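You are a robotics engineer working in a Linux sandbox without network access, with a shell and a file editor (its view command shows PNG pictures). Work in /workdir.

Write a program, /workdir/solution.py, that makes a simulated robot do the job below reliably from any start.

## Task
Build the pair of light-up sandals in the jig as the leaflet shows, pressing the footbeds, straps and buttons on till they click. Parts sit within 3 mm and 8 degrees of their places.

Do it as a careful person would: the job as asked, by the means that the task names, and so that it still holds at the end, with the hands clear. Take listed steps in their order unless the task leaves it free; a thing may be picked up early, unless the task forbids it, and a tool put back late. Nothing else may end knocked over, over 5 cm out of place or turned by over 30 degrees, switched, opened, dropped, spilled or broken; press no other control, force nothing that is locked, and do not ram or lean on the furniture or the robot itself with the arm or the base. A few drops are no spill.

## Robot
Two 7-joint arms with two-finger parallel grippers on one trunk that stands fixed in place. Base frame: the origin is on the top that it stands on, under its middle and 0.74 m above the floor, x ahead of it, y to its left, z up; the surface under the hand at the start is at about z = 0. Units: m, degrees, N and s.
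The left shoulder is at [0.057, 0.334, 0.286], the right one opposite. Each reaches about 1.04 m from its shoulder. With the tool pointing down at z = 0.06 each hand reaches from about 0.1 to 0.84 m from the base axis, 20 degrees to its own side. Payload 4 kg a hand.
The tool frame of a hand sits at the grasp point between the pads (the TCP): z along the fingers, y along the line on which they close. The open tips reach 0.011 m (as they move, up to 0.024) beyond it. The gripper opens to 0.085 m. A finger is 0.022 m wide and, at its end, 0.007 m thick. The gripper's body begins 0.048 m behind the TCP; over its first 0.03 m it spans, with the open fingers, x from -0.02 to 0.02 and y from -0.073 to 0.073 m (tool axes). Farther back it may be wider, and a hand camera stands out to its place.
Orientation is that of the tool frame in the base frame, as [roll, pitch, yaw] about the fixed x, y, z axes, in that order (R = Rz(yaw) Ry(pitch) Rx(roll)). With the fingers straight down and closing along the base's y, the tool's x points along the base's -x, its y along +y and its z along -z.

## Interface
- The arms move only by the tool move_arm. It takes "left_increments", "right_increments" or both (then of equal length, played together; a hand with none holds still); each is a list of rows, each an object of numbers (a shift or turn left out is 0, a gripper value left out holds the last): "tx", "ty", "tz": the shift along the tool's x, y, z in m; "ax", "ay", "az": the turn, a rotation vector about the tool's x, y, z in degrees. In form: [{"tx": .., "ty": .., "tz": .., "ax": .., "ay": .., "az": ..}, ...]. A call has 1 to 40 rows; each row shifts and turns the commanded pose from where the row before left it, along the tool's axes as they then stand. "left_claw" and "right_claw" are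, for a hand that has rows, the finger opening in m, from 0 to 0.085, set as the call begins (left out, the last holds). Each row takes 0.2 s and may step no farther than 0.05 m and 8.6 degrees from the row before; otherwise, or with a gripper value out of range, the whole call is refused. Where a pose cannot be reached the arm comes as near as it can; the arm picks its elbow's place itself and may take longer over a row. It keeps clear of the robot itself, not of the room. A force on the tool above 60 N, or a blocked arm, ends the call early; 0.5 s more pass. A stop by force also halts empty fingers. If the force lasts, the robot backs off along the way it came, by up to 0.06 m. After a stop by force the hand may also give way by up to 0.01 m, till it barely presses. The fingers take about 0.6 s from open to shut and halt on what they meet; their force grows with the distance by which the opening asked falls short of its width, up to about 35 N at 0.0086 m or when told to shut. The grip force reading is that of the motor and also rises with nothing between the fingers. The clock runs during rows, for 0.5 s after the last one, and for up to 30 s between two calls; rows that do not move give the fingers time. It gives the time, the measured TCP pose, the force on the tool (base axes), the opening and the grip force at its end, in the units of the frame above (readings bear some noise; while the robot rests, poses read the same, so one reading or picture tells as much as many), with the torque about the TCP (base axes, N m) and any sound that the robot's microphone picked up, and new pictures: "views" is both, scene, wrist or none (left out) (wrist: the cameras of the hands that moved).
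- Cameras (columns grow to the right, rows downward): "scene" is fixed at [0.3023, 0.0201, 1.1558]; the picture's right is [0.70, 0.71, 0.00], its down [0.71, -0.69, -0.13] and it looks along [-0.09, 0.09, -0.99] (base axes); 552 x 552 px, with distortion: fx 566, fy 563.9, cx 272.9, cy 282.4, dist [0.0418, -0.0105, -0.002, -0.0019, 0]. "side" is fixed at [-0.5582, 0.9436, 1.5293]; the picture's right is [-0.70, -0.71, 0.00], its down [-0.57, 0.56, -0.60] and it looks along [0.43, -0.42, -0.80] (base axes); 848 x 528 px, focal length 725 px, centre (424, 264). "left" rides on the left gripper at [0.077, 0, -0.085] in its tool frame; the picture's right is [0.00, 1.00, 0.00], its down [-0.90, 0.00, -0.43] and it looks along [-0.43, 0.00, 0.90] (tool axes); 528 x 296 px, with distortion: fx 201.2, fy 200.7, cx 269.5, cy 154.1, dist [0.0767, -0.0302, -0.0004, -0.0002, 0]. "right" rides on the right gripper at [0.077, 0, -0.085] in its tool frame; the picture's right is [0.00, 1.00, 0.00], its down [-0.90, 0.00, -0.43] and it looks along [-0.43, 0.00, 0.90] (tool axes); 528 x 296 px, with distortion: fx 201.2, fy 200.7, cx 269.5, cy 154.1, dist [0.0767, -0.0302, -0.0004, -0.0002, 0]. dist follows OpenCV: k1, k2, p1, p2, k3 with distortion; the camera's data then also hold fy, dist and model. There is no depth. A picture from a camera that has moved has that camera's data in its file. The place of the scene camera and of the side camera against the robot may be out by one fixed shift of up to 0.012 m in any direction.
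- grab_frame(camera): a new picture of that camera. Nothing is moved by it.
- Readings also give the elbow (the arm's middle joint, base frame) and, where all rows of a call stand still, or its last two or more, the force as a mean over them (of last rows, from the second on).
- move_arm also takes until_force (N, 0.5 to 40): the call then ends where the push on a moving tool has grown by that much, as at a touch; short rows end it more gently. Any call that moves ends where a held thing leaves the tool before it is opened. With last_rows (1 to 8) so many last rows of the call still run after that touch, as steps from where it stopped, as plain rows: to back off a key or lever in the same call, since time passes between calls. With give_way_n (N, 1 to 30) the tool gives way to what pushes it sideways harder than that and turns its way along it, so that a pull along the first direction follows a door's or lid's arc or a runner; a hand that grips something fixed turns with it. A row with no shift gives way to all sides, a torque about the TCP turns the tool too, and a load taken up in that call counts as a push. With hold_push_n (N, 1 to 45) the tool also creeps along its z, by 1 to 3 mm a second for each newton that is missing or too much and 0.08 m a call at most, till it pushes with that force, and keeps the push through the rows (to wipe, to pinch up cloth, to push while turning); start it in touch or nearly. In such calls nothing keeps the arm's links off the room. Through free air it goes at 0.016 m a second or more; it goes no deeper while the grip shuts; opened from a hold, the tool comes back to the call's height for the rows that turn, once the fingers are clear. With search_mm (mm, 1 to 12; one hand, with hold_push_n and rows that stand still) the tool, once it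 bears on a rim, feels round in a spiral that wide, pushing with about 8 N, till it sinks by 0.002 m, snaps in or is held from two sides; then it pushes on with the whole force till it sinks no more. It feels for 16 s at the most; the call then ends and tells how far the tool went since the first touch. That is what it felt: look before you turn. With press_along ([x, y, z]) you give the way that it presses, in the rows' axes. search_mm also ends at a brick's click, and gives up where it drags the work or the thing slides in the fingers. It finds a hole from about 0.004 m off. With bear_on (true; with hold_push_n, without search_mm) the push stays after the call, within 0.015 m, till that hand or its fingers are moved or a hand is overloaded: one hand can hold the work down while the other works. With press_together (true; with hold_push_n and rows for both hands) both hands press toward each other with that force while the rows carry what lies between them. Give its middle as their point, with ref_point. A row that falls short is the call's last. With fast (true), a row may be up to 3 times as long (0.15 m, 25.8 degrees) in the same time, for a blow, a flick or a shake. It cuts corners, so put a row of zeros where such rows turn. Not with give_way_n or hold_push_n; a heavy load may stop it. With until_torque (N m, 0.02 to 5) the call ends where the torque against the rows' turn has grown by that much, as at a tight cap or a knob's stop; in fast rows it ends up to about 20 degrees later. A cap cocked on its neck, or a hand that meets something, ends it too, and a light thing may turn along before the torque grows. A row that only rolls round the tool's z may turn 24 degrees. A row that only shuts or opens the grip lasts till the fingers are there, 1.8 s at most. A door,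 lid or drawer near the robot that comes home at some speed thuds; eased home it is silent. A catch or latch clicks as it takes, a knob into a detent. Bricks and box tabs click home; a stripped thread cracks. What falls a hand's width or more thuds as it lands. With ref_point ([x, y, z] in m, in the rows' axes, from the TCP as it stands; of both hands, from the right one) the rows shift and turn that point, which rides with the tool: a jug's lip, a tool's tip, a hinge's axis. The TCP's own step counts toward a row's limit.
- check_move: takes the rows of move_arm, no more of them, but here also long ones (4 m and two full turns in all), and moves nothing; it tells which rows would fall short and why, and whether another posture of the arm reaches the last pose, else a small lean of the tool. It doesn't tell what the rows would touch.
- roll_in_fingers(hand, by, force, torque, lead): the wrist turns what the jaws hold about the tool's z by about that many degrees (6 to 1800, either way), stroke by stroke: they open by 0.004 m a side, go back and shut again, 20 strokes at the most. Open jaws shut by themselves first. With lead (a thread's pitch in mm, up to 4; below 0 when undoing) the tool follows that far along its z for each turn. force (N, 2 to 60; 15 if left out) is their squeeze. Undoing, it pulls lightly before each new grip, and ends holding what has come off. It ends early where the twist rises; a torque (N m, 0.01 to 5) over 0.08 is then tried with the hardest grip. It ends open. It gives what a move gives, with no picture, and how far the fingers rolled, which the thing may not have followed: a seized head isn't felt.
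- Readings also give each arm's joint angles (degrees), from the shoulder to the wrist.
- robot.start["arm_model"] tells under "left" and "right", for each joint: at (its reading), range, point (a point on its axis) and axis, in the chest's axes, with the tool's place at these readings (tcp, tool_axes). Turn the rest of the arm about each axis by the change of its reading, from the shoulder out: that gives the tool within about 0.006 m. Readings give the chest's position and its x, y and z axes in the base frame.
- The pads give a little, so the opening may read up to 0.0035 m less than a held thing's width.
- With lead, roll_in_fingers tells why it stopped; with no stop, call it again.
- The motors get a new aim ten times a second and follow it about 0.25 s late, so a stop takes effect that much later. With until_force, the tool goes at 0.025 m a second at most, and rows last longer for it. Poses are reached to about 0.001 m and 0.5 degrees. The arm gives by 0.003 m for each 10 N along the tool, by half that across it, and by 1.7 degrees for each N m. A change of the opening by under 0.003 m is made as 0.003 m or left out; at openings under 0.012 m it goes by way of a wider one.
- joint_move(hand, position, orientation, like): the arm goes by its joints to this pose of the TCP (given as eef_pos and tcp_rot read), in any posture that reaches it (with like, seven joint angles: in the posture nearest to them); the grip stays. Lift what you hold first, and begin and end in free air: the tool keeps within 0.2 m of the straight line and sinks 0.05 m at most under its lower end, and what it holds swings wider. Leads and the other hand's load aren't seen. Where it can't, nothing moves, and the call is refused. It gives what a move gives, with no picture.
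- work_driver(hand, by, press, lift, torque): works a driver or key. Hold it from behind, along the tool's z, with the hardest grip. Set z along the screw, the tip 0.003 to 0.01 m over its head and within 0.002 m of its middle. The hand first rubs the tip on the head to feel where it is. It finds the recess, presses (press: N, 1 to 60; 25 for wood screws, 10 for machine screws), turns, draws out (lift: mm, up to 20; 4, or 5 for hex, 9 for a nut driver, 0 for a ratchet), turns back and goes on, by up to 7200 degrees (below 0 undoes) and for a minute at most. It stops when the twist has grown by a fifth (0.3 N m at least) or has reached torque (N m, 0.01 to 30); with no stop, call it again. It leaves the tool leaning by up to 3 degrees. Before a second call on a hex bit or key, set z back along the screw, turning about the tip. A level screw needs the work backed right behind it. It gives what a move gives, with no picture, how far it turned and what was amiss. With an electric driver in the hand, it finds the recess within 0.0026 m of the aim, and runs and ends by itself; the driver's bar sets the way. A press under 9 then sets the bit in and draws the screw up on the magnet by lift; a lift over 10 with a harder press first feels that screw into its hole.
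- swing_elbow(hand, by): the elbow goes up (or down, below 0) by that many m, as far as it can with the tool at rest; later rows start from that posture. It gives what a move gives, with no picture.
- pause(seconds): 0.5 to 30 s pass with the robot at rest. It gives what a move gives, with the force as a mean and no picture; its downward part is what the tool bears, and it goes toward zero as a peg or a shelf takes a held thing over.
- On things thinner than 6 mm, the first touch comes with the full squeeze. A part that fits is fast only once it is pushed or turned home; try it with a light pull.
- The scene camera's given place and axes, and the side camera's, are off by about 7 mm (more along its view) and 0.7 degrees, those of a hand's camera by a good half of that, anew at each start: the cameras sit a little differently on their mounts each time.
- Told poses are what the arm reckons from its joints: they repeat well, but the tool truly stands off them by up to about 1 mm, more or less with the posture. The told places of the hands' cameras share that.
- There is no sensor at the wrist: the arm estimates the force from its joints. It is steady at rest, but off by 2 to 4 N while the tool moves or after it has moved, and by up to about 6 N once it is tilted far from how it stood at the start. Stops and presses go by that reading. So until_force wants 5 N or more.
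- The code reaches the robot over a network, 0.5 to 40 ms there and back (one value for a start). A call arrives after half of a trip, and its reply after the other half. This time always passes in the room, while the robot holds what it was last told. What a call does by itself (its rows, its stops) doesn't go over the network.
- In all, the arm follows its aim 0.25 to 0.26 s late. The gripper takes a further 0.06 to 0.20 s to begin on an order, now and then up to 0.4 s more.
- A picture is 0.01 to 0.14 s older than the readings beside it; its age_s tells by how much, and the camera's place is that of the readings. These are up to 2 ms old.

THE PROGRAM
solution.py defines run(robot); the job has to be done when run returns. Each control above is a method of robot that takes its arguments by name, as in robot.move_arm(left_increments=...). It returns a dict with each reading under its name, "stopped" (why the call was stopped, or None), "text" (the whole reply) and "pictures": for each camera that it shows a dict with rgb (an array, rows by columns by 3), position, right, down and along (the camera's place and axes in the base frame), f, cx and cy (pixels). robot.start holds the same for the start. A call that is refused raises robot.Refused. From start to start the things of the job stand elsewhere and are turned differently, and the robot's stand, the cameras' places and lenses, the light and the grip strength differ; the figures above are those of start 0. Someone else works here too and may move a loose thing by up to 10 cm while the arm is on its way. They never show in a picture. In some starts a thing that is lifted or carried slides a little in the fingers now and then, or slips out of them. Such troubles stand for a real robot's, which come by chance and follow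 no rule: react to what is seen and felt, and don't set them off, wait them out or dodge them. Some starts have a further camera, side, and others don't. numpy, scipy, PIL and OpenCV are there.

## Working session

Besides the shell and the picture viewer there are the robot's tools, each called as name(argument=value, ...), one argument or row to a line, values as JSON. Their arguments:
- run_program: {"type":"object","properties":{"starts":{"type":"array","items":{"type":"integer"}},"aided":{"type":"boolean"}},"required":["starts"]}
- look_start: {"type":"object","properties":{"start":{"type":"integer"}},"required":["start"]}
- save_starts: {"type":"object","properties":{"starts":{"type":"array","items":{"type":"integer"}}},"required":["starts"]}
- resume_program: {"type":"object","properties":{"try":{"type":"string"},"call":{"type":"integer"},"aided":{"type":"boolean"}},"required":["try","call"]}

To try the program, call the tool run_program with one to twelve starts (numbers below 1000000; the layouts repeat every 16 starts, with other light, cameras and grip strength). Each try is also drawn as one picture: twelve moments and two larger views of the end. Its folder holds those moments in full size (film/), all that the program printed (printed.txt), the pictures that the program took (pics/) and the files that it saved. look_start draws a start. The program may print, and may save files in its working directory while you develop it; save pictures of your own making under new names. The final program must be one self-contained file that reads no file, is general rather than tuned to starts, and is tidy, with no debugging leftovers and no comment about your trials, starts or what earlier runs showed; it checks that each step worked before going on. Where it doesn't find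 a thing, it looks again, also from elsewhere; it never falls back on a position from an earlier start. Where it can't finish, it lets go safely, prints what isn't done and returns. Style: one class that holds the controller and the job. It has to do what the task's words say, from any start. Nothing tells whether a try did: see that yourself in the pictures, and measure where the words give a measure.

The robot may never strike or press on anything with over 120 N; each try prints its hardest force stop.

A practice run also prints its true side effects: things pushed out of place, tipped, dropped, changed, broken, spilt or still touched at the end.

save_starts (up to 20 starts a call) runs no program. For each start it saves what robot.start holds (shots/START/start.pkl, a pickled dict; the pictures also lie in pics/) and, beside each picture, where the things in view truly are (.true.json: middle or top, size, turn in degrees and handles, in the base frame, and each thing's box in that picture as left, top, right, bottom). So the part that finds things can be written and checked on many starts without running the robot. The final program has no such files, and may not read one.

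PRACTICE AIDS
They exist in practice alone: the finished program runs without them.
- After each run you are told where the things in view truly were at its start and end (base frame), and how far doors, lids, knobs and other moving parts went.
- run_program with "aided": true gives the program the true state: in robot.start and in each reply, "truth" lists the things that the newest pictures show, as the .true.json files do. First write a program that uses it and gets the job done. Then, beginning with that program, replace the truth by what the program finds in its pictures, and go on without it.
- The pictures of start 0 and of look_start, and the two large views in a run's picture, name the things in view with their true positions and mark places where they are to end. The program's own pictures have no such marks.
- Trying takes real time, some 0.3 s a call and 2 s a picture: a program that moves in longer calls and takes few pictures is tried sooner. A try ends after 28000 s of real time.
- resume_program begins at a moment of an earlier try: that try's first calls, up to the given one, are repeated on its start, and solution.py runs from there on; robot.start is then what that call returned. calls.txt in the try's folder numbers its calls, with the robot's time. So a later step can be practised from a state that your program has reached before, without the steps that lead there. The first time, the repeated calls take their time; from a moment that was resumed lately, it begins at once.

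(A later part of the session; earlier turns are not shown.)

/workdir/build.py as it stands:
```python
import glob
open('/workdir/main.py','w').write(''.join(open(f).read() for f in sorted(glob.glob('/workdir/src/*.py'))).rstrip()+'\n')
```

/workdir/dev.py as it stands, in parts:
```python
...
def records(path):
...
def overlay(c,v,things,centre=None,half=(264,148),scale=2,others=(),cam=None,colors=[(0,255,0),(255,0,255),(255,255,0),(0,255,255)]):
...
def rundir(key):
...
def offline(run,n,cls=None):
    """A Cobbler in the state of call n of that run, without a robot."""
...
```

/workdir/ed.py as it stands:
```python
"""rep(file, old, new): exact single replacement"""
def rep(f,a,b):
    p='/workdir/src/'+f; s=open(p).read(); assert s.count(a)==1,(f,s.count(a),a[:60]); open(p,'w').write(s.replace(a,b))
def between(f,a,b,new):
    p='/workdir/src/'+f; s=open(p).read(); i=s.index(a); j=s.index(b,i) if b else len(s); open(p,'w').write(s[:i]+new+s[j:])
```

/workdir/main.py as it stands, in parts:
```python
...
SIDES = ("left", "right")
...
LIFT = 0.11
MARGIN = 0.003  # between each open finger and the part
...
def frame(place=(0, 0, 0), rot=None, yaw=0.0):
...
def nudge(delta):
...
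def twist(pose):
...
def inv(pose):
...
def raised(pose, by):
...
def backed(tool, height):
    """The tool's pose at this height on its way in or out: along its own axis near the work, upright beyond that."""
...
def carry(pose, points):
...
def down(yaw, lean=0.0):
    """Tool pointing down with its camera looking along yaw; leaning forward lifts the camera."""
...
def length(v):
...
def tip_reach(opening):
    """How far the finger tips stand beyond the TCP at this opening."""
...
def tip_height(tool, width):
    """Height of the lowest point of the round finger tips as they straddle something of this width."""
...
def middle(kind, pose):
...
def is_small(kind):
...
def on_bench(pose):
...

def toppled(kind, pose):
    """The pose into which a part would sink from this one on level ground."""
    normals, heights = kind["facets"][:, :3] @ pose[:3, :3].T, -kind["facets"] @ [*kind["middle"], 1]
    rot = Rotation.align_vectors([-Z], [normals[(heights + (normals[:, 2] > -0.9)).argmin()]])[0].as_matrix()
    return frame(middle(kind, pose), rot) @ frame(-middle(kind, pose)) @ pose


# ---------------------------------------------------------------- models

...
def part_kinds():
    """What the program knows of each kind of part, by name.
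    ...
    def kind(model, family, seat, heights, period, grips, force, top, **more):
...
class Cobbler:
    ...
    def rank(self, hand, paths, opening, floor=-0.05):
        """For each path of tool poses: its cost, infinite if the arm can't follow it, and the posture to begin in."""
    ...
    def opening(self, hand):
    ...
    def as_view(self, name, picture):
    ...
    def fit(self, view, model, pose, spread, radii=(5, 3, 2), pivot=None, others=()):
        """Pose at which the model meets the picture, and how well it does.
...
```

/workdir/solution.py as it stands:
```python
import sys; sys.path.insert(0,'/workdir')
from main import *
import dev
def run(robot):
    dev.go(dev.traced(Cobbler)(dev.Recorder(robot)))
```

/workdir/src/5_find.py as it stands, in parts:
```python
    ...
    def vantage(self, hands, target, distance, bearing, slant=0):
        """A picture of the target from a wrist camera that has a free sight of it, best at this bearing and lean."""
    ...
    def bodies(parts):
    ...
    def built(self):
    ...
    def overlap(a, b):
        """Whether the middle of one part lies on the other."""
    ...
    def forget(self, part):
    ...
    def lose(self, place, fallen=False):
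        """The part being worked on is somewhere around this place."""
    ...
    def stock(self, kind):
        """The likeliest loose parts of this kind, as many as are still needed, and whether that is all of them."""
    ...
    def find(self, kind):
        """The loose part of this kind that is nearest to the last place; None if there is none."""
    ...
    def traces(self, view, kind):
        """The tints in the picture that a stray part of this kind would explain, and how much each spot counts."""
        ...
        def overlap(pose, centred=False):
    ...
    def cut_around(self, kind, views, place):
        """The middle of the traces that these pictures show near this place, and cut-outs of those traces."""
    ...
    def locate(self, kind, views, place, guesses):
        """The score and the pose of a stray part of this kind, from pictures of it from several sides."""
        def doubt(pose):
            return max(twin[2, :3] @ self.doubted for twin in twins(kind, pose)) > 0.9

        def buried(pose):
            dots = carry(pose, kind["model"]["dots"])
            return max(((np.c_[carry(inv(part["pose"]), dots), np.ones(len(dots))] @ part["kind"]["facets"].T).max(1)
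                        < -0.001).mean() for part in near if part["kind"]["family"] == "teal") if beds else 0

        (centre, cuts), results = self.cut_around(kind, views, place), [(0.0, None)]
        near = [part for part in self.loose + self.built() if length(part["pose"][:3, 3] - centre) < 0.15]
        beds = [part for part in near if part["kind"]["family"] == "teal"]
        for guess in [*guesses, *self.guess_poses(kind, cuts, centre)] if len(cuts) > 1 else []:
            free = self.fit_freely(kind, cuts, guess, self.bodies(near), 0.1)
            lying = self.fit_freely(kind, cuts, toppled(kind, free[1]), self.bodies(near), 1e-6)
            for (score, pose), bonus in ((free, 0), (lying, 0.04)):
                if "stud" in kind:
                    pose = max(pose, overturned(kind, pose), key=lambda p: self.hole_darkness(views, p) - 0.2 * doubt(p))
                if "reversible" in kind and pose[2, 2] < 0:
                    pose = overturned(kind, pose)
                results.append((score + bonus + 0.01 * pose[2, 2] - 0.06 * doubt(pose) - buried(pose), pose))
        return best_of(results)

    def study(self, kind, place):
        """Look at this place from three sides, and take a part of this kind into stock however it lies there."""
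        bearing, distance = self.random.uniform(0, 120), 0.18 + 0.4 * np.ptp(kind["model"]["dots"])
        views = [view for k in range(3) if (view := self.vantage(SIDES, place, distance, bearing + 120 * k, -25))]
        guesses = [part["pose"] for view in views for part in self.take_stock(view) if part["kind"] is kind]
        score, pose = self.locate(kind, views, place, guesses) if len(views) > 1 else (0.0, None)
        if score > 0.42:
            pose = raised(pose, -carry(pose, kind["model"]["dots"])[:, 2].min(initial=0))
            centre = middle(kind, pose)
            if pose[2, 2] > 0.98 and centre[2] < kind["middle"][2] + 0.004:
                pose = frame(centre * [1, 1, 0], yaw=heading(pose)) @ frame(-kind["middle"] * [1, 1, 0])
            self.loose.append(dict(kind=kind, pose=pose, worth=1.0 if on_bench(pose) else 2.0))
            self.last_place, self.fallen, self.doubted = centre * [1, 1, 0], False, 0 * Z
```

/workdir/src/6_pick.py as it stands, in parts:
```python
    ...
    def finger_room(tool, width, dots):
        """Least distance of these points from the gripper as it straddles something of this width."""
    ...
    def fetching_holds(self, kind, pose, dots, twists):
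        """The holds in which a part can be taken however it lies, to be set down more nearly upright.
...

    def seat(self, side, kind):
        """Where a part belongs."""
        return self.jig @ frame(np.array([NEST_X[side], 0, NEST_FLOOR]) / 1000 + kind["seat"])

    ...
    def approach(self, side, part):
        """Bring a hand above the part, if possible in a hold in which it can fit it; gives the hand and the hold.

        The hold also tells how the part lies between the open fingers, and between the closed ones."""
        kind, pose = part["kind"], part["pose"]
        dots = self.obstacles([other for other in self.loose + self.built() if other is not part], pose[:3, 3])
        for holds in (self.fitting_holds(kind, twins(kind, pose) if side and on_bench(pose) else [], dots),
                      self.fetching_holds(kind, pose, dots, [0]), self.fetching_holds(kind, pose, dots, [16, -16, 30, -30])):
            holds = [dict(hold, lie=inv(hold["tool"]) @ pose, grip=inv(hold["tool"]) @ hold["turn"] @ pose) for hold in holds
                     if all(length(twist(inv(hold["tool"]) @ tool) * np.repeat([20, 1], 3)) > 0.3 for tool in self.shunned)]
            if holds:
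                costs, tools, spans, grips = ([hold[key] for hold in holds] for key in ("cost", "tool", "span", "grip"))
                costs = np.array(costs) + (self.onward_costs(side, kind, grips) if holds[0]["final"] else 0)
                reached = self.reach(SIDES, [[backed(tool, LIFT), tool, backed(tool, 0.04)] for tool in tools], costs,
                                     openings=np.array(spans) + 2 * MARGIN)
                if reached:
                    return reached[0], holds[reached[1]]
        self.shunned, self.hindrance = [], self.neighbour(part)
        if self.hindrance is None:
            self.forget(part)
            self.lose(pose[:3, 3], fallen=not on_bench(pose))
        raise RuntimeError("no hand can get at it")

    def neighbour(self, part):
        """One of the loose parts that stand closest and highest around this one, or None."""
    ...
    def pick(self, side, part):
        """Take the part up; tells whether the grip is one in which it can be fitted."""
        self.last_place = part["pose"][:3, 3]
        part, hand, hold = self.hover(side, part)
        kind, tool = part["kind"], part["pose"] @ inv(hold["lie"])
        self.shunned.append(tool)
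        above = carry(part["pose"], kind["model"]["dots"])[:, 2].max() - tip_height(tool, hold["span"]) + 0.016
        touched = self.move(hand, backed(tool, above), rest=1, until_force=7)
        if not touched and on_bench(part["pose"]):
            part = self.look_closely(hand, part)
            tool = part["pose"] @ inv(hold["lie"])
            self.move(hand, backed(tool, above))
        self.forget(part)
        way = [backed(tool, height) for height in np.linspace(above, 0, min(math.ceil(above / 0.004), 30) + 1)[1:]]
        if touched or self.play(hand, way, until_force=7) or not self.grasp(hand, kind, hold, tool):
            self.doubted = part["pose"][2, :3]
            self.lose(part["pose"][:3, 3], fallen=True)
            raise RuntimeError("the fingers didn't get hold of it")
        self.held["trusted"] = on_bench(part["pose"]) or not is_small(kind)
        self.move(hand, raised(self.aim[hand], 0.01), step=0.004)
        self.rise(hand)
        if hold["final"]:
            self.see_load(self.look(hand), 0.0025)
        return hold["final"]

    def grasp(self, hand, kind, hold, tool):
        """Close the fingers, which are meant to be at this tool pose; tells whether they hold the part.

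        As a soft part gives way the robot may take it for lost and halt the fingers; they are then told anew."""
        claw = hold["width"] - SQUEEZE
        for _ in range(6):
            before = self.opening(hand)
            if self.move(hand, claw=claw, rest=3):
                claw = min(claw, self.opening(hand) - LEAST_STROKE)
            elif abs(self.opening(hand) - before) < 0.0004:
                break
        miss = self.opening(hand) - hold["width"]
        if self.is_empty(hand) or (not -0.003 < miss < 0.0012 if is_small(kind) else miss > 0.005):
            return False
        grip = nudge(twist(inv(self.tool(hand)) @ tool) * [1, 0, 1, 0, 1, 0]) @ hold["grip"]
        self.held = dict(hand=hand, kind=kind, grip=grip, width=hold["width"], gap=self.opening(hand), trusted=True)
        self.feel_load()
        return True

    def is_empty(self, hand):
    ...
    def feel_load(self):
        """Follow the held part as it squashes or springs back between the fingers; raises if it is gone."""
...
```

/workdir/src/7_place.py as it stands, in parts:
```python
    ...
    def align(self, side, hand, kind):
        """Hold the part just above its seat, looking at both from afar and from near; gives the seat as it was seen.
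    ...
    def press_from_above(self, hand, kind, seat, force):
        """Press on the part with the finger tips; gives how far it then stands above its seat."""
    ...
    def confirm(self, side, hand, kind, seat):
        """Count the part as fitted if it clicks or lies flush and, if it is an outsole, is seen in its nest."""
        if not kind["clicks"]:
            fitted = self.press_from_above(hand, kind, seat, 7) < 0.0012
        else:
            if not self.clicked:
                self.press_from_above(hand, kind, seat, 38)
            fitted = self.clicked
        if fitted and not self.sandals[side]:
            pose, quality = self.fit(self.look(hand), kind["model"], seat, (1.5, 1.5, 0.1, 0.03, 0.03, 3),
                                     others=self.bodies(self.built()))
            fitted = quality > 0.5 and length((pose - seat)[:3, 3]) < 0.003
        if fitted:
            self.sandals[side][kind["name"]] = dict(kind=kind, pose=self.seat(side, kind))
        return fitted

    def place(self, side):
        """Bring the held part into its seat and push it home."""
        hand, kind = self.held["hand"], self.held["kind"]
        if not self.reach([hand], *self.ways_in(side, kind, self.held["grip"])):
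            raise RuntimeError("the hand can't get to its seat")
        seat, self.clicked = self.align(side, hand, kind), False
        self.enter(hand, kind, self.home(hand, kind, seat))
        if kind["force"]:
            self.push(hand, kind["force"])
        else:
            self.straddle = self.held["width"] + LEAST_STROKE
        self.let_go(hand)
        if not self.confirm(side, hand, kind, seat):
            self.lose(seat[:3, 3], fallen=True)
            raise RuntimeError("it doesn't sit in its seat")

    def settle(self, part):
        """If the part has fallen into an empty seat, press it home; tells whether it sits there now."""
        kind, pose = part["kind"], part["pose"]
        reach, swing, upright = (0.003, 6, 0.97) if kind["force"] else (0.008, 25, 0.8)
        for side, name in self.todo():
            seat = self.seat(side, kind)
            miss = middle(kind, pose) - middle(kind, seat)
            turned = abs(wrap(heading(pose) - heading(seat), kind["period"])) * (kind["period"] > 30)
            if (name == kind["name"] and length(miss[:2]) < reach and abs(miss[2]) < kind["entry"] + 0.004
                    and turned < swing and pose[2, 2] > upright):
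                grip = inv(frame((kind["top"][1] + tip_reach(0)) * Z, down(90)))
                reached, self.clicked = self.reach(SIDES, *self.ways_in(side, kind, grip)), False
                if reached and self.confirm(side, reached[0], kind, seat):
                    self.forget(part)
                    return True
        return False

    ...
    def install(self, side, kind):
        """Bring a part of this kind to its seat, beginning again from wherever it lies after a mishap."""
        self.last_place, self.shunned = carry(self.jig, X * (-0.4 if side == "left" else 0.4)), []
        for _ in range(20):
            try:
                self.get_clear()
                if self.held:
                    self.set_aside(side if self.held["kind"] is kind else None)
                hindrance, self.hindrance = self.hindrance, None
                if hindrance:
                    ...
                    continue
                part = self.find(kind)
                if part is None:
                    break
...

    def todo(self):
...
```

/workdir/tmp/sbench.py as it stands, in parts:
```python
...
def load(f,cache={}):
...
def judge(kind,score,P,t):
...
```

View /workdir/tmp/a.png

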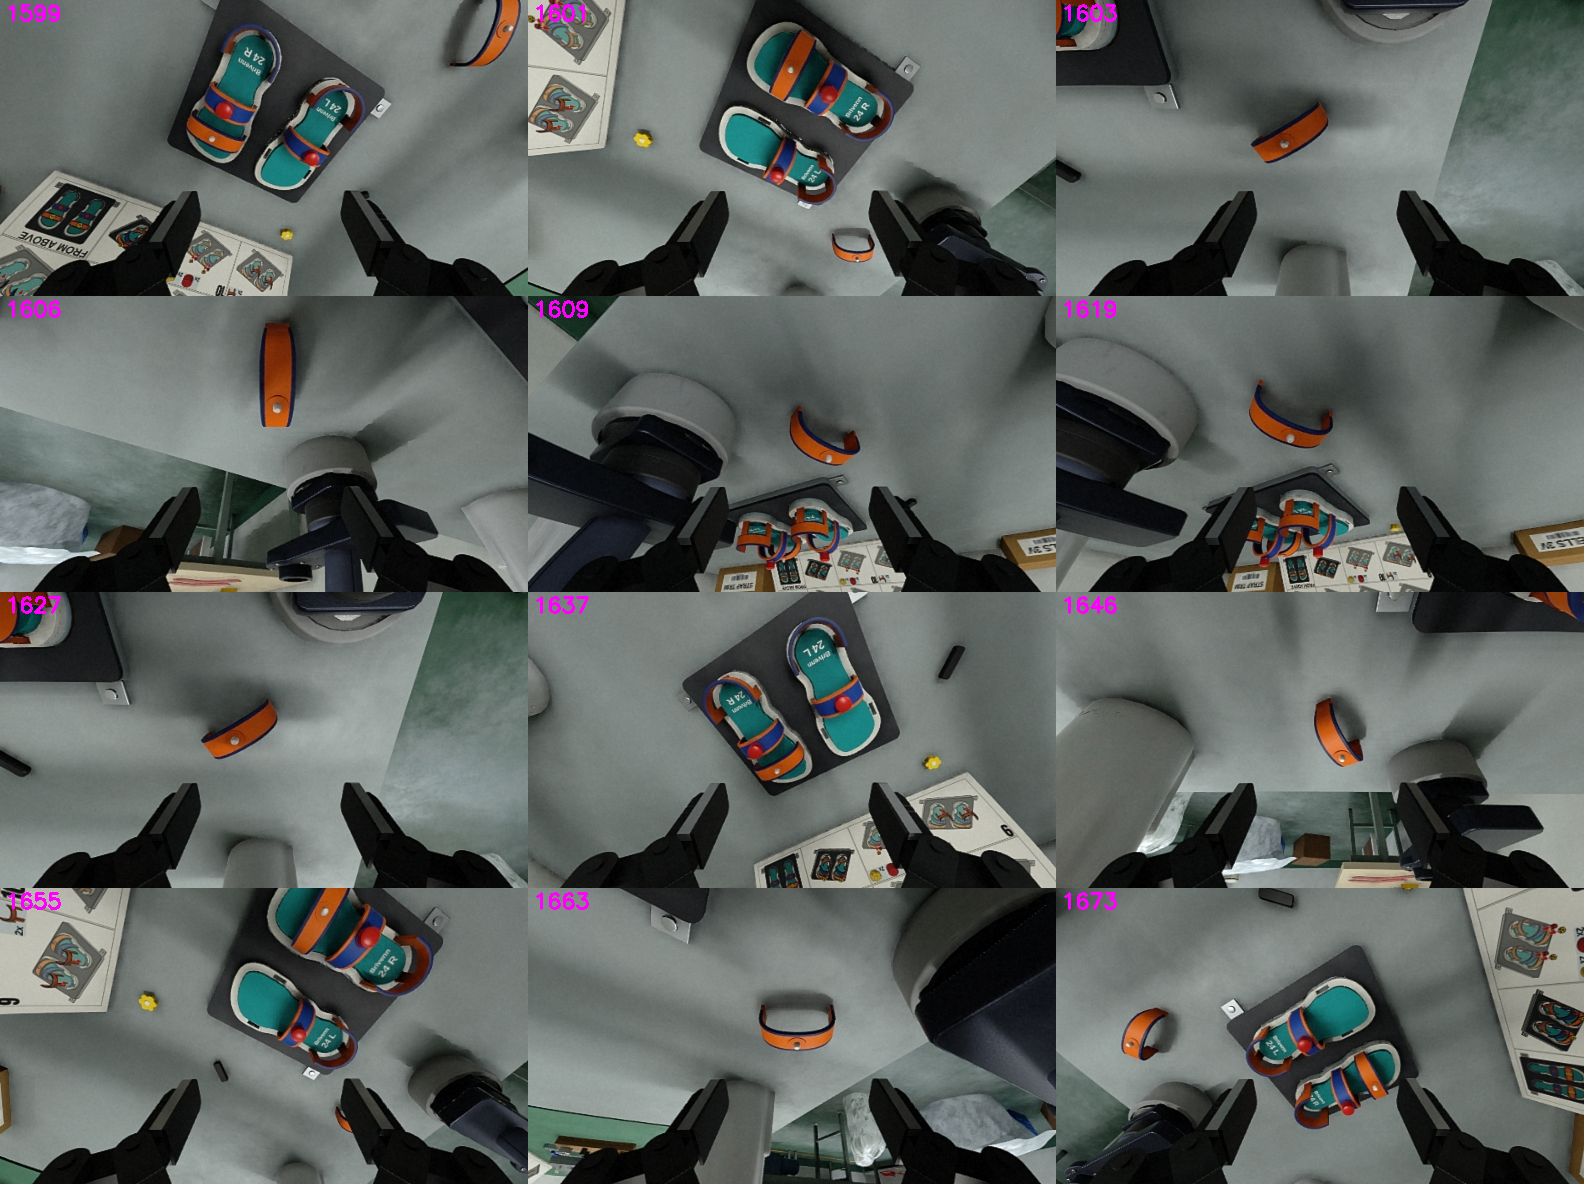

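```bash
cd /workdir; cat > tmp/e.py <<'E'
from ed import *
rep('6_pick.py','''    def seat(self, side, kind):''','''    def rough_holds(self, kind, pose, dots):
        """The holds in which a small part can be pinched anyhow, to be taken out of a tight spot."""
        own, width = carry(pose, kind["corners"]), np.ptp(kind["corners"], axis=0).min()
        for yaw, lean in itertools.product(range(0, 360, 15) if is_small(kind) else [], (0, 20, -20)):
            rot = down(yaw, lean)
            across = (own - middle(kind, pose)) @ rot[:, 1]
            centre, span = middle(kind, pose) + rot[:, 1] * (across.max() + across.min()) / 2, np.ptp(across)
            for depth, offset in itertools.product((0.002, -0.001, -0.004), (0, 0.005, -0.005, 0.01, -0.01)):
                tool = frame(centre, rot) @ frame([offset, 0, depth - tip_reach(width)])
                tool = raised(tool, max(own[:, 2].min() + 0.002 - tip_height(tool, width), 0))
                x, _, z = carry(inv(tool), kind["model"]["dots"] @ pose[:3, :3].T + pose[:3, 3]).T
                covered = ((abs(x) < 0.009) & (z < tip_reach(width) - 0.0015)).mean()
                if covered > 0.1 and min(self.finger_room(way, span, dots) for way in (tool, raised(tool, 0.02))) > 0.0007:
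                    yield dict(cost=abs(lean) / 20 + 100 * span - 2 * math.log(covered), tool=tool, width=width,
                               span=span, turn=frame(), final=False)
                    break

    def seat(self, side, kind):''')
rep('6_pick.py','''                      self.fetching_holds(kind, pose, dots, [0]), self.fetching_holds(kind, pose, dots, [16, -16, 30, -30])):
''','''                      *(self.fetching_holds(kind, pose, dots, twists) for twists in ([0], [16, -16, 30, -30])),
                      self.rough_holds(kind, pose, dots)):
''')
rep('6_pick.py','''        self.shunned, self.hindrance = [], self.neighbour(part)
        if self.hindrance is None:
            self.forget(part)
            self.lose(pose[:3, 3], fallen=not on_bench(pose))
''','''        self.shunned, self.hindrance = [], side and self.neighbour(part)
        if not self.hindrance:
            self.forget(part)
            self.lose(pose[:3, 3], fallen=bool(side) and not on_bench(pose))
''')
between('6_pick.py','''        miss = self.opening(hand) - hold["width"]''','''        self.feel_load()
        return True''','''        miss = self.opening(hand) - hold["width"]
        proper = -0.003 < miss < 0.0012 if is_small(kind) else miss < 0.005
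        if self.is_empty(hand) or not proper and (hold["final"] or not is_small(kind)):
            return False
        grip = nudge(twist(inv(self.tool(hand)) @ tool) * [1, 0, 1, 0, 1, 0]) @ hold["grip"]
        self.held = dict(hand=hand, kind=kind, grip=grip, width=hold["width"], gap=self.opening(hand),
                         trusted=not is_small(kind) or proper and on_bench(tool @ hold["lie"]))
''')
rep('6_pick.py','''        self.held["trusted"] = on_bench(part["pose"]) or not is_small(kind)
''','')
between('7_place.py','''        if not kind["clicks"]:
            fitted''','''        if fitted and not self.sandals[side]:''','''        height = 0 if self.clicked else self.press_from_above(hand, kind, seat, 38 if kind["clicks"] else 7)
        fitted = self.clicked or -0.003 < height < (0.0006 if kind["clicks"] else 0.0012)
''')
rep('7_place.py','''        seat, self.clicked = self.align(side, hand, kind), False
''','''        seat, self.clicked = self.align(side, hand, kind), False
''')
rep('7_place.py','''    def settle(self, part):''','''    def check_seats(self, kind):
        """If a part that clicks was lost over an empty seat, see whether it rests there, and if so take it into stock."""
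        for side, name in self.todo():
            seat = raised(self.seat(side, kind), 0.002)
            if self.fallen and name == kind["name"] and length((seat[:3, 3] - self.last_place)[:2]) < 0.05:
                view = self.vantage(SIDES, middle(kind, seat), 0.15 + 0.5 * np.ptp(kind["corners"]), 0, 15)
                pose, quality = (self.fit(view, kind["model"], seat, (1, 1, 1, 0.5, 0.5, 3), others=self.bodies(self.built()))
                                 if view else (seat, 0))
                if quality > 0.5:
                    self.loose.append(dict(kind=kind, pose=pose, worth=2.0))
                    self.fallen = False

    def settle(self, part):''')
rep('7_place.py','''                part = self.find(kind)
''','''                if kind["clicks"]:
                    self.check_seats(kind)
                part = self.find(kind)
''')
rep('5_find.py','''            self.loose.append(dict(kind=kind, pose=pose, worth=1.0 if on_bench(pose) else 2.0))
''','''            part = dict(kind=kind, pose=pose, worth=1.0 if on_bench(pose) else 2.0)
            self.loose = [part, *(old for old in self.loose if not self.overlap(old, part)
                                  or old["kind"] is not kind and on_bench(old["pose"]))]
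''')
E
./py tmp/e.py && python3 build.py; cat >> tmp/appr.py <<'E'
    t=time.time(); H=list(c.rough_holds(kind,pose,dots)); ok=[]
    if H: ok=np.min([c.rank(h,[[backed(x['tool'],LIFT),x['tool'],backed(x['tool'],0.04)] for x in H],np.array([x['span'] for x in H])+2*MARGIN)[0] for h in SIDES],0)
    print('      rough',len(H),np.isfinite(ok).sum(),'%.1fs'%(time.time()-t),sorted((round(h['cost'],1),round(h['span']*1e3),round(tip_height(h['tool'],h['width'])*1e3)) for h in H)[:4])
E
./py tmp/appr.py tmp/redo/*/approach*; tail -qn1 tmp/redo?.txt
```

```text
025_52 442.pkl arch shank in jig [-278. -205.    4.] up [0. 0. 1.] yaw -7 built 4 shun 5 | holds 0 reach 0 0.6s | holds 0 reach 0 2.1s 
      rough 0 0 0.5s []
025_54 878.pkl toe strap in jig [ 300. -163.   29.] up [0.   0.2  0.98] yaw 155 built 10 shun 0 | holds 0 reach 0 0.6s | holds 0 reach 0 0.5s 
      rough 0 0 0.0s []
025_58 917.pkl right footbed in jig [54. -0. 29.] up [-0.09  0.01  1.  ] yaw -1 built 9 shun 11 | holds 0 reach 0 0.5s | holds 0 reach 0 2.7s 
      rough 0 0 0.0s []
025_61 649.pkl arch shank in jig [-35.  63.   8.] up [ 0.87 -0.05  0.49] yaw -150 built 5 shun 7 | holds 0 reach 0 0.3s | holds 0 reach 0 1.6s 
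      rough 0 0 1.4s []
025_61 701.pkl arch shank in jig [-131. -201.    9.] up [-0.8  -0.08  0.6 ] yaw 21 built 5 shun 1 | holds 0 reach 0 0.2s | holds 0 reach 0 1.2s 
      rough 2 0 0.8s [(np.float64(8.1), 39, 2), (np.float64(8.1), 39, 2)]
025_65 136.pkl right outsole in jig [469. 318.  38.] up [-0.91  0.06 -0.41] yaw -105 built 1 shun 3 | holds 0 reach 0 0.0s | holds 0 reach 0 0.0s 
      rough 0 0 0.0s []
025_65 1983.pkl round button in jig [122.  20.   8.] up [0.99 0.11 0.12] yaw 40 built 17 shun 2 | holds 0 reach 0 0.4s | holds 0 reach 0 2.0s 
      rough 20 20 1.9s [(np.float64(2.6), 13, 6), (np.float64(2.6), 13, 6), (np.float64(3.3), 13, 6), (np.float64(3.3), 13, 6)]
025_65 1994.pkl round button in jig [122.  19.   8.] up [-0.96 -0.22 -0.16] yaw -43 built 17 shun 0 | holds 0 reach 0 0.5s | holds 0 reach 0 1.7s 
      rough 20 20 1.1s [(np.float64(3.2), 13, 6), (np.float64(3.2), 13, 6), (np.float64(3.3), 13, 6), (np.float64(3.3), 13, 6)]
025_65 2005.pkl round button in jig [122.  21.   8.] up [1.   0.05 0.07] yaw -132 built 17 shun 0 | holds 0 reach 0 0.3s | holds 0 reach 0 1.1s 
      rough 20 20 1.5s [(np.float64(2.6), 13, 6), (np.float64(2.6), 13, 6), (np.float64(3.1), 12, 6), (np.float64(3.1), 12, 6)]
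025_65 395.pkl light module in jig [ 55. -58.  27.] up [-0.32  0.5   0.81] yaw -155 built 3 shun 5 | holds 1 reach 1 1.1s | holds 0 reach 0 1.9s 
      rough 66 65 0.5s [(np.float64(4.7), 29, 25), (np.float64(4.7), 29, 25), (np.float64(5.2), 28, 25), (np.float64(5.2), 28, 25)]
025_65 414.pkl light module in jig [ 54. -59.  27.] up [-0.29  0.48  0.82] yaw -156 built 3 shun 0 | holds 0 reach 0 0.6s | holds 0 reach 0 3.3s 
      rough 68 66 0.7s [(np.float64(5.2), 28, 25), (np.float64(5.2), 28, 25), (np.float64(5.8), 22, 27), (np.float64(5.8), 22, 27)]
025_65 432.pkl light module in jig [ 55. -58.  27.] up [-0.27  0.45  0.85] yaw -157 built 3 shun 0 | holds 0 reach 0 0.7s | holds 2 reach 2 3.7s 
      rough 68 67 1.5s [(np.float64(5.2), 28, 25), (np.float64(5.2), 28, 25), (np.float64(5.7), 22, 28), (np.float64(5.7), 22, 28)]
025_65 452.pkl light module in jig [ 54. -58.  27.] up [-0.25  0.46  0.85] yaw -159 built 3 shun 0 | holds 3 reach 3 1.5s | holds 0 reach 0 4.2s 
      rough 70 69 1.0s [(np.float64(5.2), 28, 25), (np.float64(5.2), 28, 25), (np.float64(5.6), 22, 28), (np.float64(5.6), 22, 28)]
47 605 right footbed done 694/694
52 1092 toe strap diverged call 1093: move_arm of 1172
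```

```bash
cd /workdir; sed -i 's/for way in (tool, raised(tool, 0.02))) > 0.0007/for way in (tool, raised(tool, 0.02))) > 0.0012/' src/6_pick.py; python3 build.py; cat > tmp/t.py <<'E'
import dev,numpy as np,cv2
from main import *
L=dev.records(dev.rundir('25_61')+'/log.pkl'); c=dev.offline('25_61',1563)
for i in (1599,1601,1637,1655,1673,1558,1556,1554,1552,1550,1548,1546,1544):
    if L[i][0]!='grab_frame': continue
    c.reading=L[i-1][2]; v=c.as_view(L[i][1]['camera'],L[i][2]['pictures'][L[i][1]['camera']]); r=[]
    for side,name in (('right','round button'),('right','flower button'),('left','toe strap')):
        kind=c.kinds[name]; seat=raised(c.seat(side,kind),0.002)
        P,q=c.fit(v,kind['model'],seat,(1,1,1,0.5,0.5,3),others=c.bodies([p for p in c.built() if p is not c.sandals[side].get(name)])); r.append('%.2f'%q)
    print(i,r,'%.2f'%length(v['camera'][:3,3]-c.seat('right',c.kinds['round button'])[:3,3]))
E
./py tmp/t.py; ps aux | grep redo | head; tail -n3 tmp/redo?.txt
```

```text
1599 ['0.82', '0.00', '0.00'] 0.22
1601 ['0.76', '0.00', '0.00'] 0.21
1637 ['0.79', '0.00', '0.00'] 0.24
1655 ['0.77', '0.00', '0.00'] 0.23
1673 ['0.82', '0.00', '0.00'] 0.29
1550 ['0.00', '0.00', '0.00'] 0.23
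1548 ['0.00', '0.00', '0.00'] 0.42
agent    10237  0.0  0.0   4320  2676 ?        S    11:50   0:00 grep redo
==> tmp/redo1.txt <==
47 537 left footbed done 605/605
ok 605 r footbed lift 184s #627 it slipped out of the finger; #657 it has slid in the fingers 3
47 605 right footbed done 694/694

==> tmp/redo2.txt <==
FAIL 686 r footbed over 764s #745 its seat isn't where it shou; #770 its seat isn't where it shou; #831 its seat isn't where it shou 7
52 686 right footbed done 1092/1092
52 1092 toe strap diverged call 1093: move_arm of 1172
```

```bash
cd /workdir; kill 9903; (nohup ./py tmp/sbench.py tmp/redo/025_start58 tmp/redo/025_start54 tmp/redo/025_start61 tmp/redo/025_start65 > tmp/sb1.txt 2>&1 &); sleep 480; cat tmp/sb1.txt | cut -c5-
```

```text
58 49 left outsole T 0 | old 0.74 tilt   0 e 1.7 True | new 0.74 tilt   0 e 1.7 True 19s
58 112 right outsole T 4 | old 0.32 tilt  19 e 14.5 False | new 0.68 tilt   3 e 1.2 True 15s
58 120 right outsole T 4 | old 0.71 tilt   4 e 1.5 True | new 0.71 tilt   4 e 1.5 True 13s
58 155 right outsole T 0 | old 0.73 tilt   0 e 1.2 True | new 0.73 tilt   0 e 1.2 True 23s
58 223 light module T 0 | old 0.62 tilt   1 e 1.5 True | new 0.62 tilt   0 e 1.4 True 7s
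58 324 light module T 0 | old 0.71 tilt   1 e 1.3 True | new 0.76 tilt   0 e 1.3 True 10s
58 458 ball cushion T 20 | old 0.91 tilt  24 e 1.0 True | new 0.91 tilt  23 e 0.9 True 4s
58 514 ball cushion T 23 | old 0.91 tilt  27 e 1.1 True | new 0.90 tilt  28 e 1.1 True 4s
58 568 left footbed T 0 | old 0.89 tilt   4 e 1.6 True | new 0.89 tilt   4 e 1.6 True 14s
58 590 left footbed T 180 | old none False | new none False 0s
58 679 right footbed T None | old 0.90 tilt   7 z13 None | new 0.86 tilt   7 z13 None 14s
58 703 right footbed T None | old 0.90 tilt  13 z21 None | new 0.90 tilt  13 z21 None 13s
58 753 right footbed T None | old 0.88 tilt   9 z13 None | new 0.84 tilt   9 z13 None 12s
58 826 right footbed T None | old 0.84 tilt   6 z29 None | new 0.98 tilt   0 z28 None 11s
58 843 right footbed T None | old 0.86 tilt   6 z29 None | new 1.00 tilt   0 z28 None 11s
58 861 right footbed T None | old 0.92 tilt   2 z28 None | new 0.96 tilt   0 z28 None 15s
58 878 right footbed T None | old 0.87 tilt   2 z28 None | new 0.95 tilt   0 z28 None 11s
58 897 right footbed T None | old 0.83 tilt   6 z29 None | new 0.98 tilt   0 z28 None 13s
58 917 right footbed T None | old 0.85 tilt   5 z29 None | new 0.97 tilt   0 z28 None 12s
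58 927 toe strap T 85 | old 0.62 tilt  85 e 1.5 True | new 0.62 tilt  86 e 1.5 True 7s
58 1081 toe strap T 0 | old 0.61 tilt   0 e 0.5 True | new 0.61 tilt   0 e 0.5 True 9s
58 1157 toe strap T 0 | old 0.61 tilt   0 e 0.9 True | new 0.65 tilt   0 e 0.9 True 10s
58 1264 instep strap T None | old 0.79 tilt   1 z51 None | new 0.81 tilt   0 z51 None 14s
58 1418 heel strap T None | old 0.75 tilt  91 z19 None | new 0.74 tilt  90 z19 None 8s
58 1445 heel strap T None | old 0.77 tilt  91 z19 None | new 0.75 tilt  90 z19 None 9s
58 1471 heel strap T None | old 0.66 tilt   1 z24 None | new 0.66 tilt   0 z25 None 9s
58 1573 round button T 180 | old 0.86 tilt 179 e 0.9 True | new 0.86 tilt 180 e 0.7 True 8s
58 1601 round button T 90 | old 0.84 tilt  96 e 0.8 True | new 0.87 tilt  90 e 0.4 True 2s
58 1769 round button T 87 | old 0.83 tilt  48 e 0.9 False | new 0.86 tilt  45 e 0.8 False 2s
58 1920 round button T 180 | old 0.93 tilt 178 e 1.1 True | new 0.93 tilt 180 e 1.7 True 2s
58 1949 round button T 87 | old 0.81 tilt  81 e 0.5 True | new 0.81 tilt  90 e 1.0 True 3s
58 2019 round button T None | old 0.87 tilt  90 z7 None | new 0.85 tilt  90 z8 None 2s
58 2048 round button T None | old 0.86 tilt   8 z4 None | new 0.85 tilt   0 z4 None 2s
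58 2100 flower button T 0 | old 0.93 tilt   1 e 0.4 True | new 0.93 tilt   0 e 0.3 True 4s
58 2159 flower button T None | old 0.92 tilt   2 z6 None | new 0.93 tilt   0 z6 None 8s
54 50 left outsole T 0 | old 0.71 tilt   0 e 1.9 True | new 0.76 tilt   0 e 2.0 True 11s
54 124 right outsole T 0 | old 0.79 tilt   0 e 2.4 True | new 0.80 tilt   0 e 2.4 True 11s
54 216 light module T 0 | old 0.75 tilt   2 e 0.9 True | new 0.74 tilt   0 e 0.9 True 6s
54 254 light module T 0 | old 0.68 tilt   1 e 1.5 True | new 0.68 tilt   0 e 1.5 True 6s
54 412 ball cushion T 180 | old 0.90 tilt   3 e 1.3 True | new 0.90 tilt   0 e 0.6 True 3s
54 491 ball cushion T 12 | old 0.89 tilt  14 e 0.6 True | new 0.89 tilt  12 e 0.6 True 2s
54 605 toe strap T 85 | old 0.68 tilt  85 e 0.9 True | new 0.68 tilt  86 e 0.8 True 8s
54 637 toe strap T 148 | old 0.45 tilt 153 e 1.8 True | new 0.46 tilt 150 e 2.5 True 7s
54 666 toe strap T 85 | old 0.68 tilt  84 e 0.8 True | new 0.66 tilt  86 e 0.9 True 8s
54 693 toe strap T 85 | old 0.65 tilt  85 e 0.8 True | new 0.65 tilt  86 e 0.8 True 7s
54 716 toe strap T 96 | old none False | new none False 0s
54 739 toe strap T 96 | old none False | new none False 0s
54 749 toe strap T 96 | old 0.13 tilt 147 e 42.8 False | new 0.16 tilt 150 e 42.3 False 13s
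54 761 toe strap T None | old none False | new none False 0s
54 778 toe strap T None | old none False | new none False 0s
54 811 toe strap T 72 | old 0.19 tilt   2 e 404.1 False | new 0.19 tilt 170 e 23.6 False 9s
54 820 toe strap T 72 | old 0.12 tilt 162 e 22.6 False | new 0.21 tilt 150 e 13.8 False 9s
54 831 toe strap T 71 | old 0.17 tilt 163 e 24.4 False | new 0.19 tilt 152 e 27.2 False 9s
54 841 toe strap T 96 | old 0.17 tilt 160 e 30.6 False | new 0.13 tilt 150 e 30.4 False 7s
54 851 toe strap T 96 | old 0.05 tilt  21 e 34.4 False | new none False 0s
54 868 toe strap T 0 | old 0.50 tilt  12 e 13.1 False | new 0.50 tilt  12 e 13.1 False 7s
54 878 toe strap T 0 | old 0.66 tilt   0 e 0.7 True | new 0.67 tilt   0 e 0.5 True 9s
54 937 instep strap T None | old 0.77 tilt  85 z11 None | new 0.76 tilt  87 z11 None 8s
```

```bash
cd /workdir; cat > tmp/e.py <<'E'
from ed import *
between('1_head.py','def toppled(kind, pose):','# ---------------------------------------------------------------- models','''def depth_in(kind, points):
    """How deep these points, given in the part's frame, lie within its convex hull."""
    return -(points @ kind["facets"][:, :3].T + kind["facets"][:, 3]).max(1)


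def toppled(kind, pose):
    """The nearest pose to this one in which the part would rest on level ground."""
    normals, centre = kind["facets"][:, :3], middle(kind, pose)
    feet = kind["middle"] - normals * (kind["facets"] @ [*kind["middle"], 1])[:, None]
    normals = normals[depth_in(kind, feet) > -1e-5] @ pose[:3, :3].T
    rot = Rotation.align_vectors([-Z], [normals[normals[:, 2].argmin()]])[0].as_matrix()
    return frame(centre, rot) @ frame(-centre) @ pose


''')
between('5_find.py','        def buried(pose):','        for guess in [*guesses','''        def buried(pose):
            return sum((depth_in(part["kind"], carry(inv(part["pose"]) @ pose, kind["corners"])) > 0.001).mean()
                       for part in near if part["kind"]["family"] == "teal")

        (centre, cuts), results = self.cut_around(kind, views, place), [(0.0, None)]
        near = [part for part in self.loose + self.built() if length(part["pose"][:3, 3] - centre) < 0.15]
''')
E
./py tmp/e.py && python3 build.py; cat > tmp/sv.py <<'E'
"""sv.py study.pkl... : views and traces of studies"""
import sys,cv2,dev,numpy as np
sys.path.insert(0,'/workdir/tmp')
from sbench import *
rows=[]
for f in [a for a in sys.argv[1:] if '=' not in a]:
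    o=dict(a.split('=') for a in sys.argv[1:] if '=' in a); half=float(o.get('half',110))
    c,kind,views,D,t,run=load(f); score,P=c.locate(kind,views,D['place'],D['guesses']); print(f,(D['place']*1e3).round(),judge(kind,score,P,t),t and (t['centre'],t['tilt']),'jig',c.jig[:2,3].round(3))
    ims=[dev.overlay(c,v,[(kind['model'],P)] if P is not None else [],centre=D['place'],half=half,scale=130/half,others=v['hiders']) for v in views]
    for v in views:
        tr,w=c.traces(v,kind); ims.append(dev.overlay(c,dict(v,rgb=np.dstack([length(tr)*255,w*100,w*100]).astype(np.float32)),[],centre=D['place'],half=half,scale=130/half))
    ims=[cv2.resize(i,(260,260)) for i in ims]; rows.append(np.hstack(ims+[0*ims[0]]*(6-len(ims))))
cv2.imwrite('tmp/a.png',np.vstack(rows)[...,::-1])
E
cat > tmp/t.py <<'E'
from main import *
for n,k in part_kinds().items():
    N=k['facets'][:,:3]; feet=k['middle']-N*(k['facets']@[*k['middle'],1])[:,None]
    print(n,sorted(set(np.degrees(np.arccos(-N[depth_in(k,feet)>-1e-5][:,2].clip(-1,1))).round().astype(int).tolist())))
E
./py tmp/t.py; d=tmp/redo/025_start54; ./py tmp/sv.py $d/study_716.pkl $d/study_749.pkl $d/study_811.pkl $d/study_868.pkl
```

```text
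light module [0, 90, 180]
arch shank [0, 90, 180]
ball cushion [0, 90, 180]
toe strap [0, 86, 150, 156, 180]
instep strap [0, 87, 114, 117, 123, 127, 134, 139, 144, 147, 152, 180]
heel strap [0, 90, 180]
round button [0, 90, 180]
flower button [0, 57, 60, 62, 64, 180]
left outsole [0, 90, 180]
left footbed [0, 90, 180]
right outsole [0, 90, 180]
right footbed [0, 90, 180]
tmp/redo/025_start54/study_716.pkl [350. 196.  12.] ('none', False) ([0.323, 0.181, 0.112], 96) jig [ 0.28 -0.13]
tmp/redo/025_start54/study_749.pkl [193. -72.  12.] ('0.17 tilt 150 e 41.4', False) ([0.162, -0.072, 0.112], 96) jig [ 0.28 -0.13]
tmp/redo/025_start54/study_811.pkl [ 445. -622.   12.] ('0.22 tilt 180 e 27.1', False) ([0.444, -0.608, 0.116], 72) jig [ 0.28 -0.13]
tmp/redo/025_start54/study_868.pkl [ 101. -417.   12.] ('0.50 tilt  12 e 13.1', False) ([0.101, -0.424, 0.025], 0) jig [ 0.28 -0.13]
```

View /workdir/tmp/a.png

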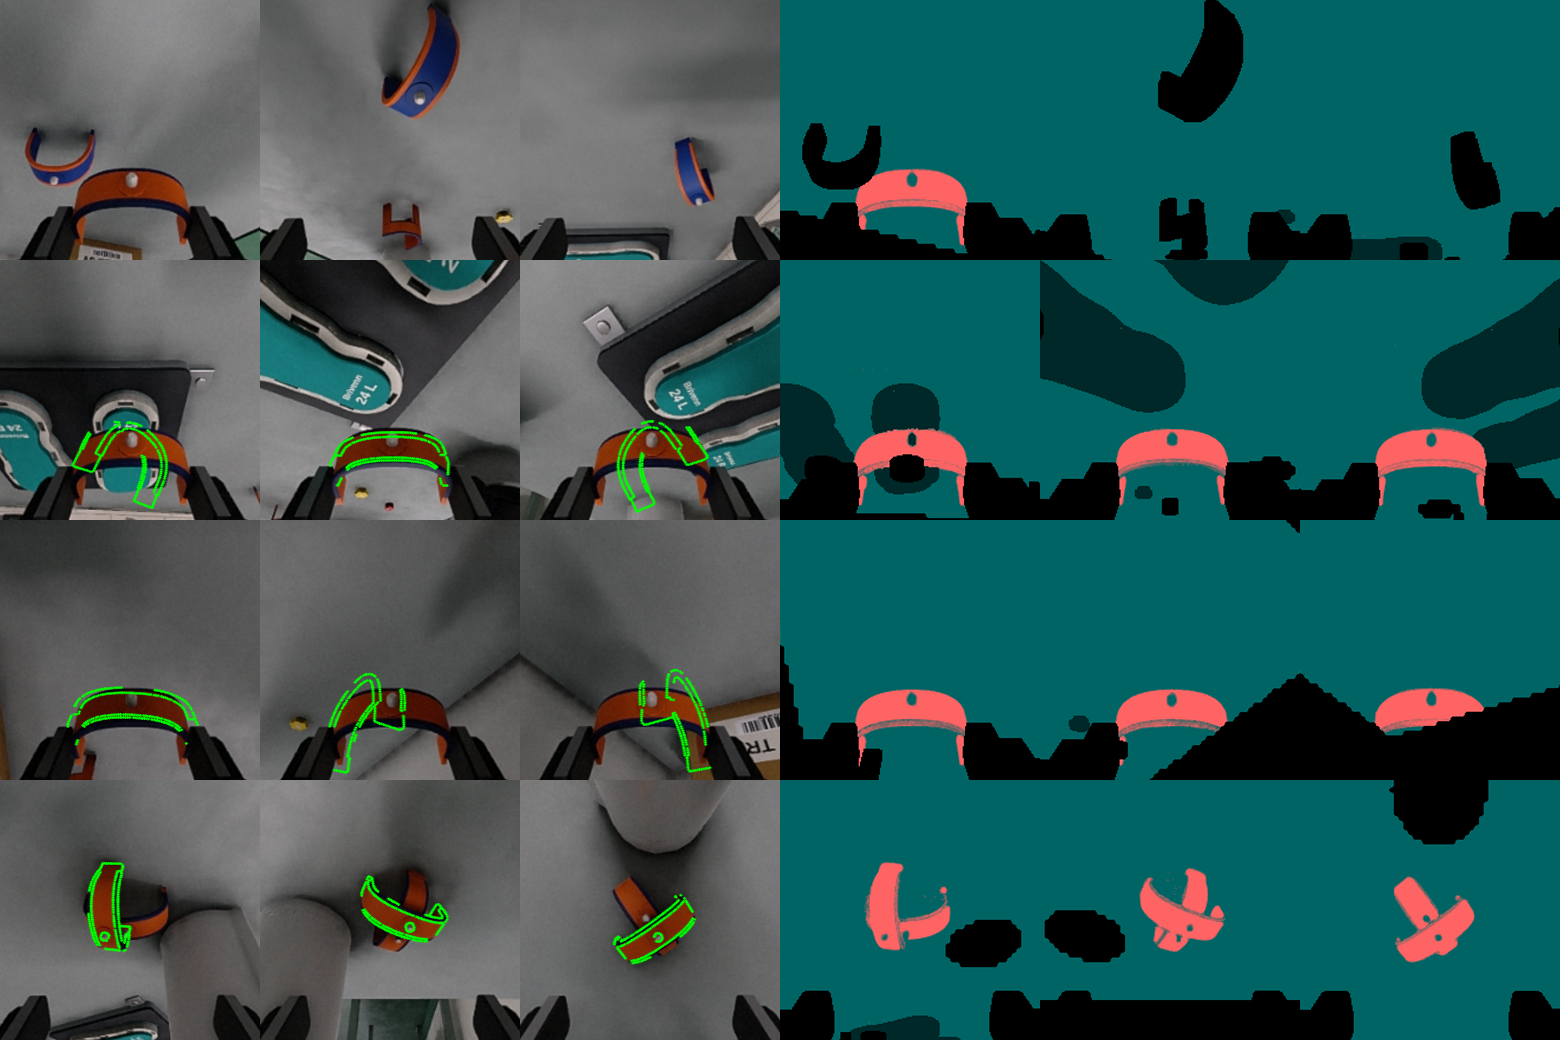

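```bash
cd /workdir; printf '\n\ndef run(robot):\n    Cobbler(robot).build()\n' > src/9_end.py; python3 - <<'E'
s=open('/workdir/src/7_place.py').read().rstrip('\n')+'\n'; open('/workdir/src/7_place.py','w').write(s)
E
python3 build.py; tail -8 main.py; python3 -m pyflakes main.py 2>&1 | head; cp main.py solution.py
```

```text
            self.note(trouble)
        self.finish()
        left = [f"{name} of the {side} sandal" for side, name in self.todo()]
        self.note("not done: " + ", ".join(left) if left else "both sandals are built")


def run(robot):
    Cobbler(robot).build()
python3.13: No module named pyflakes
```

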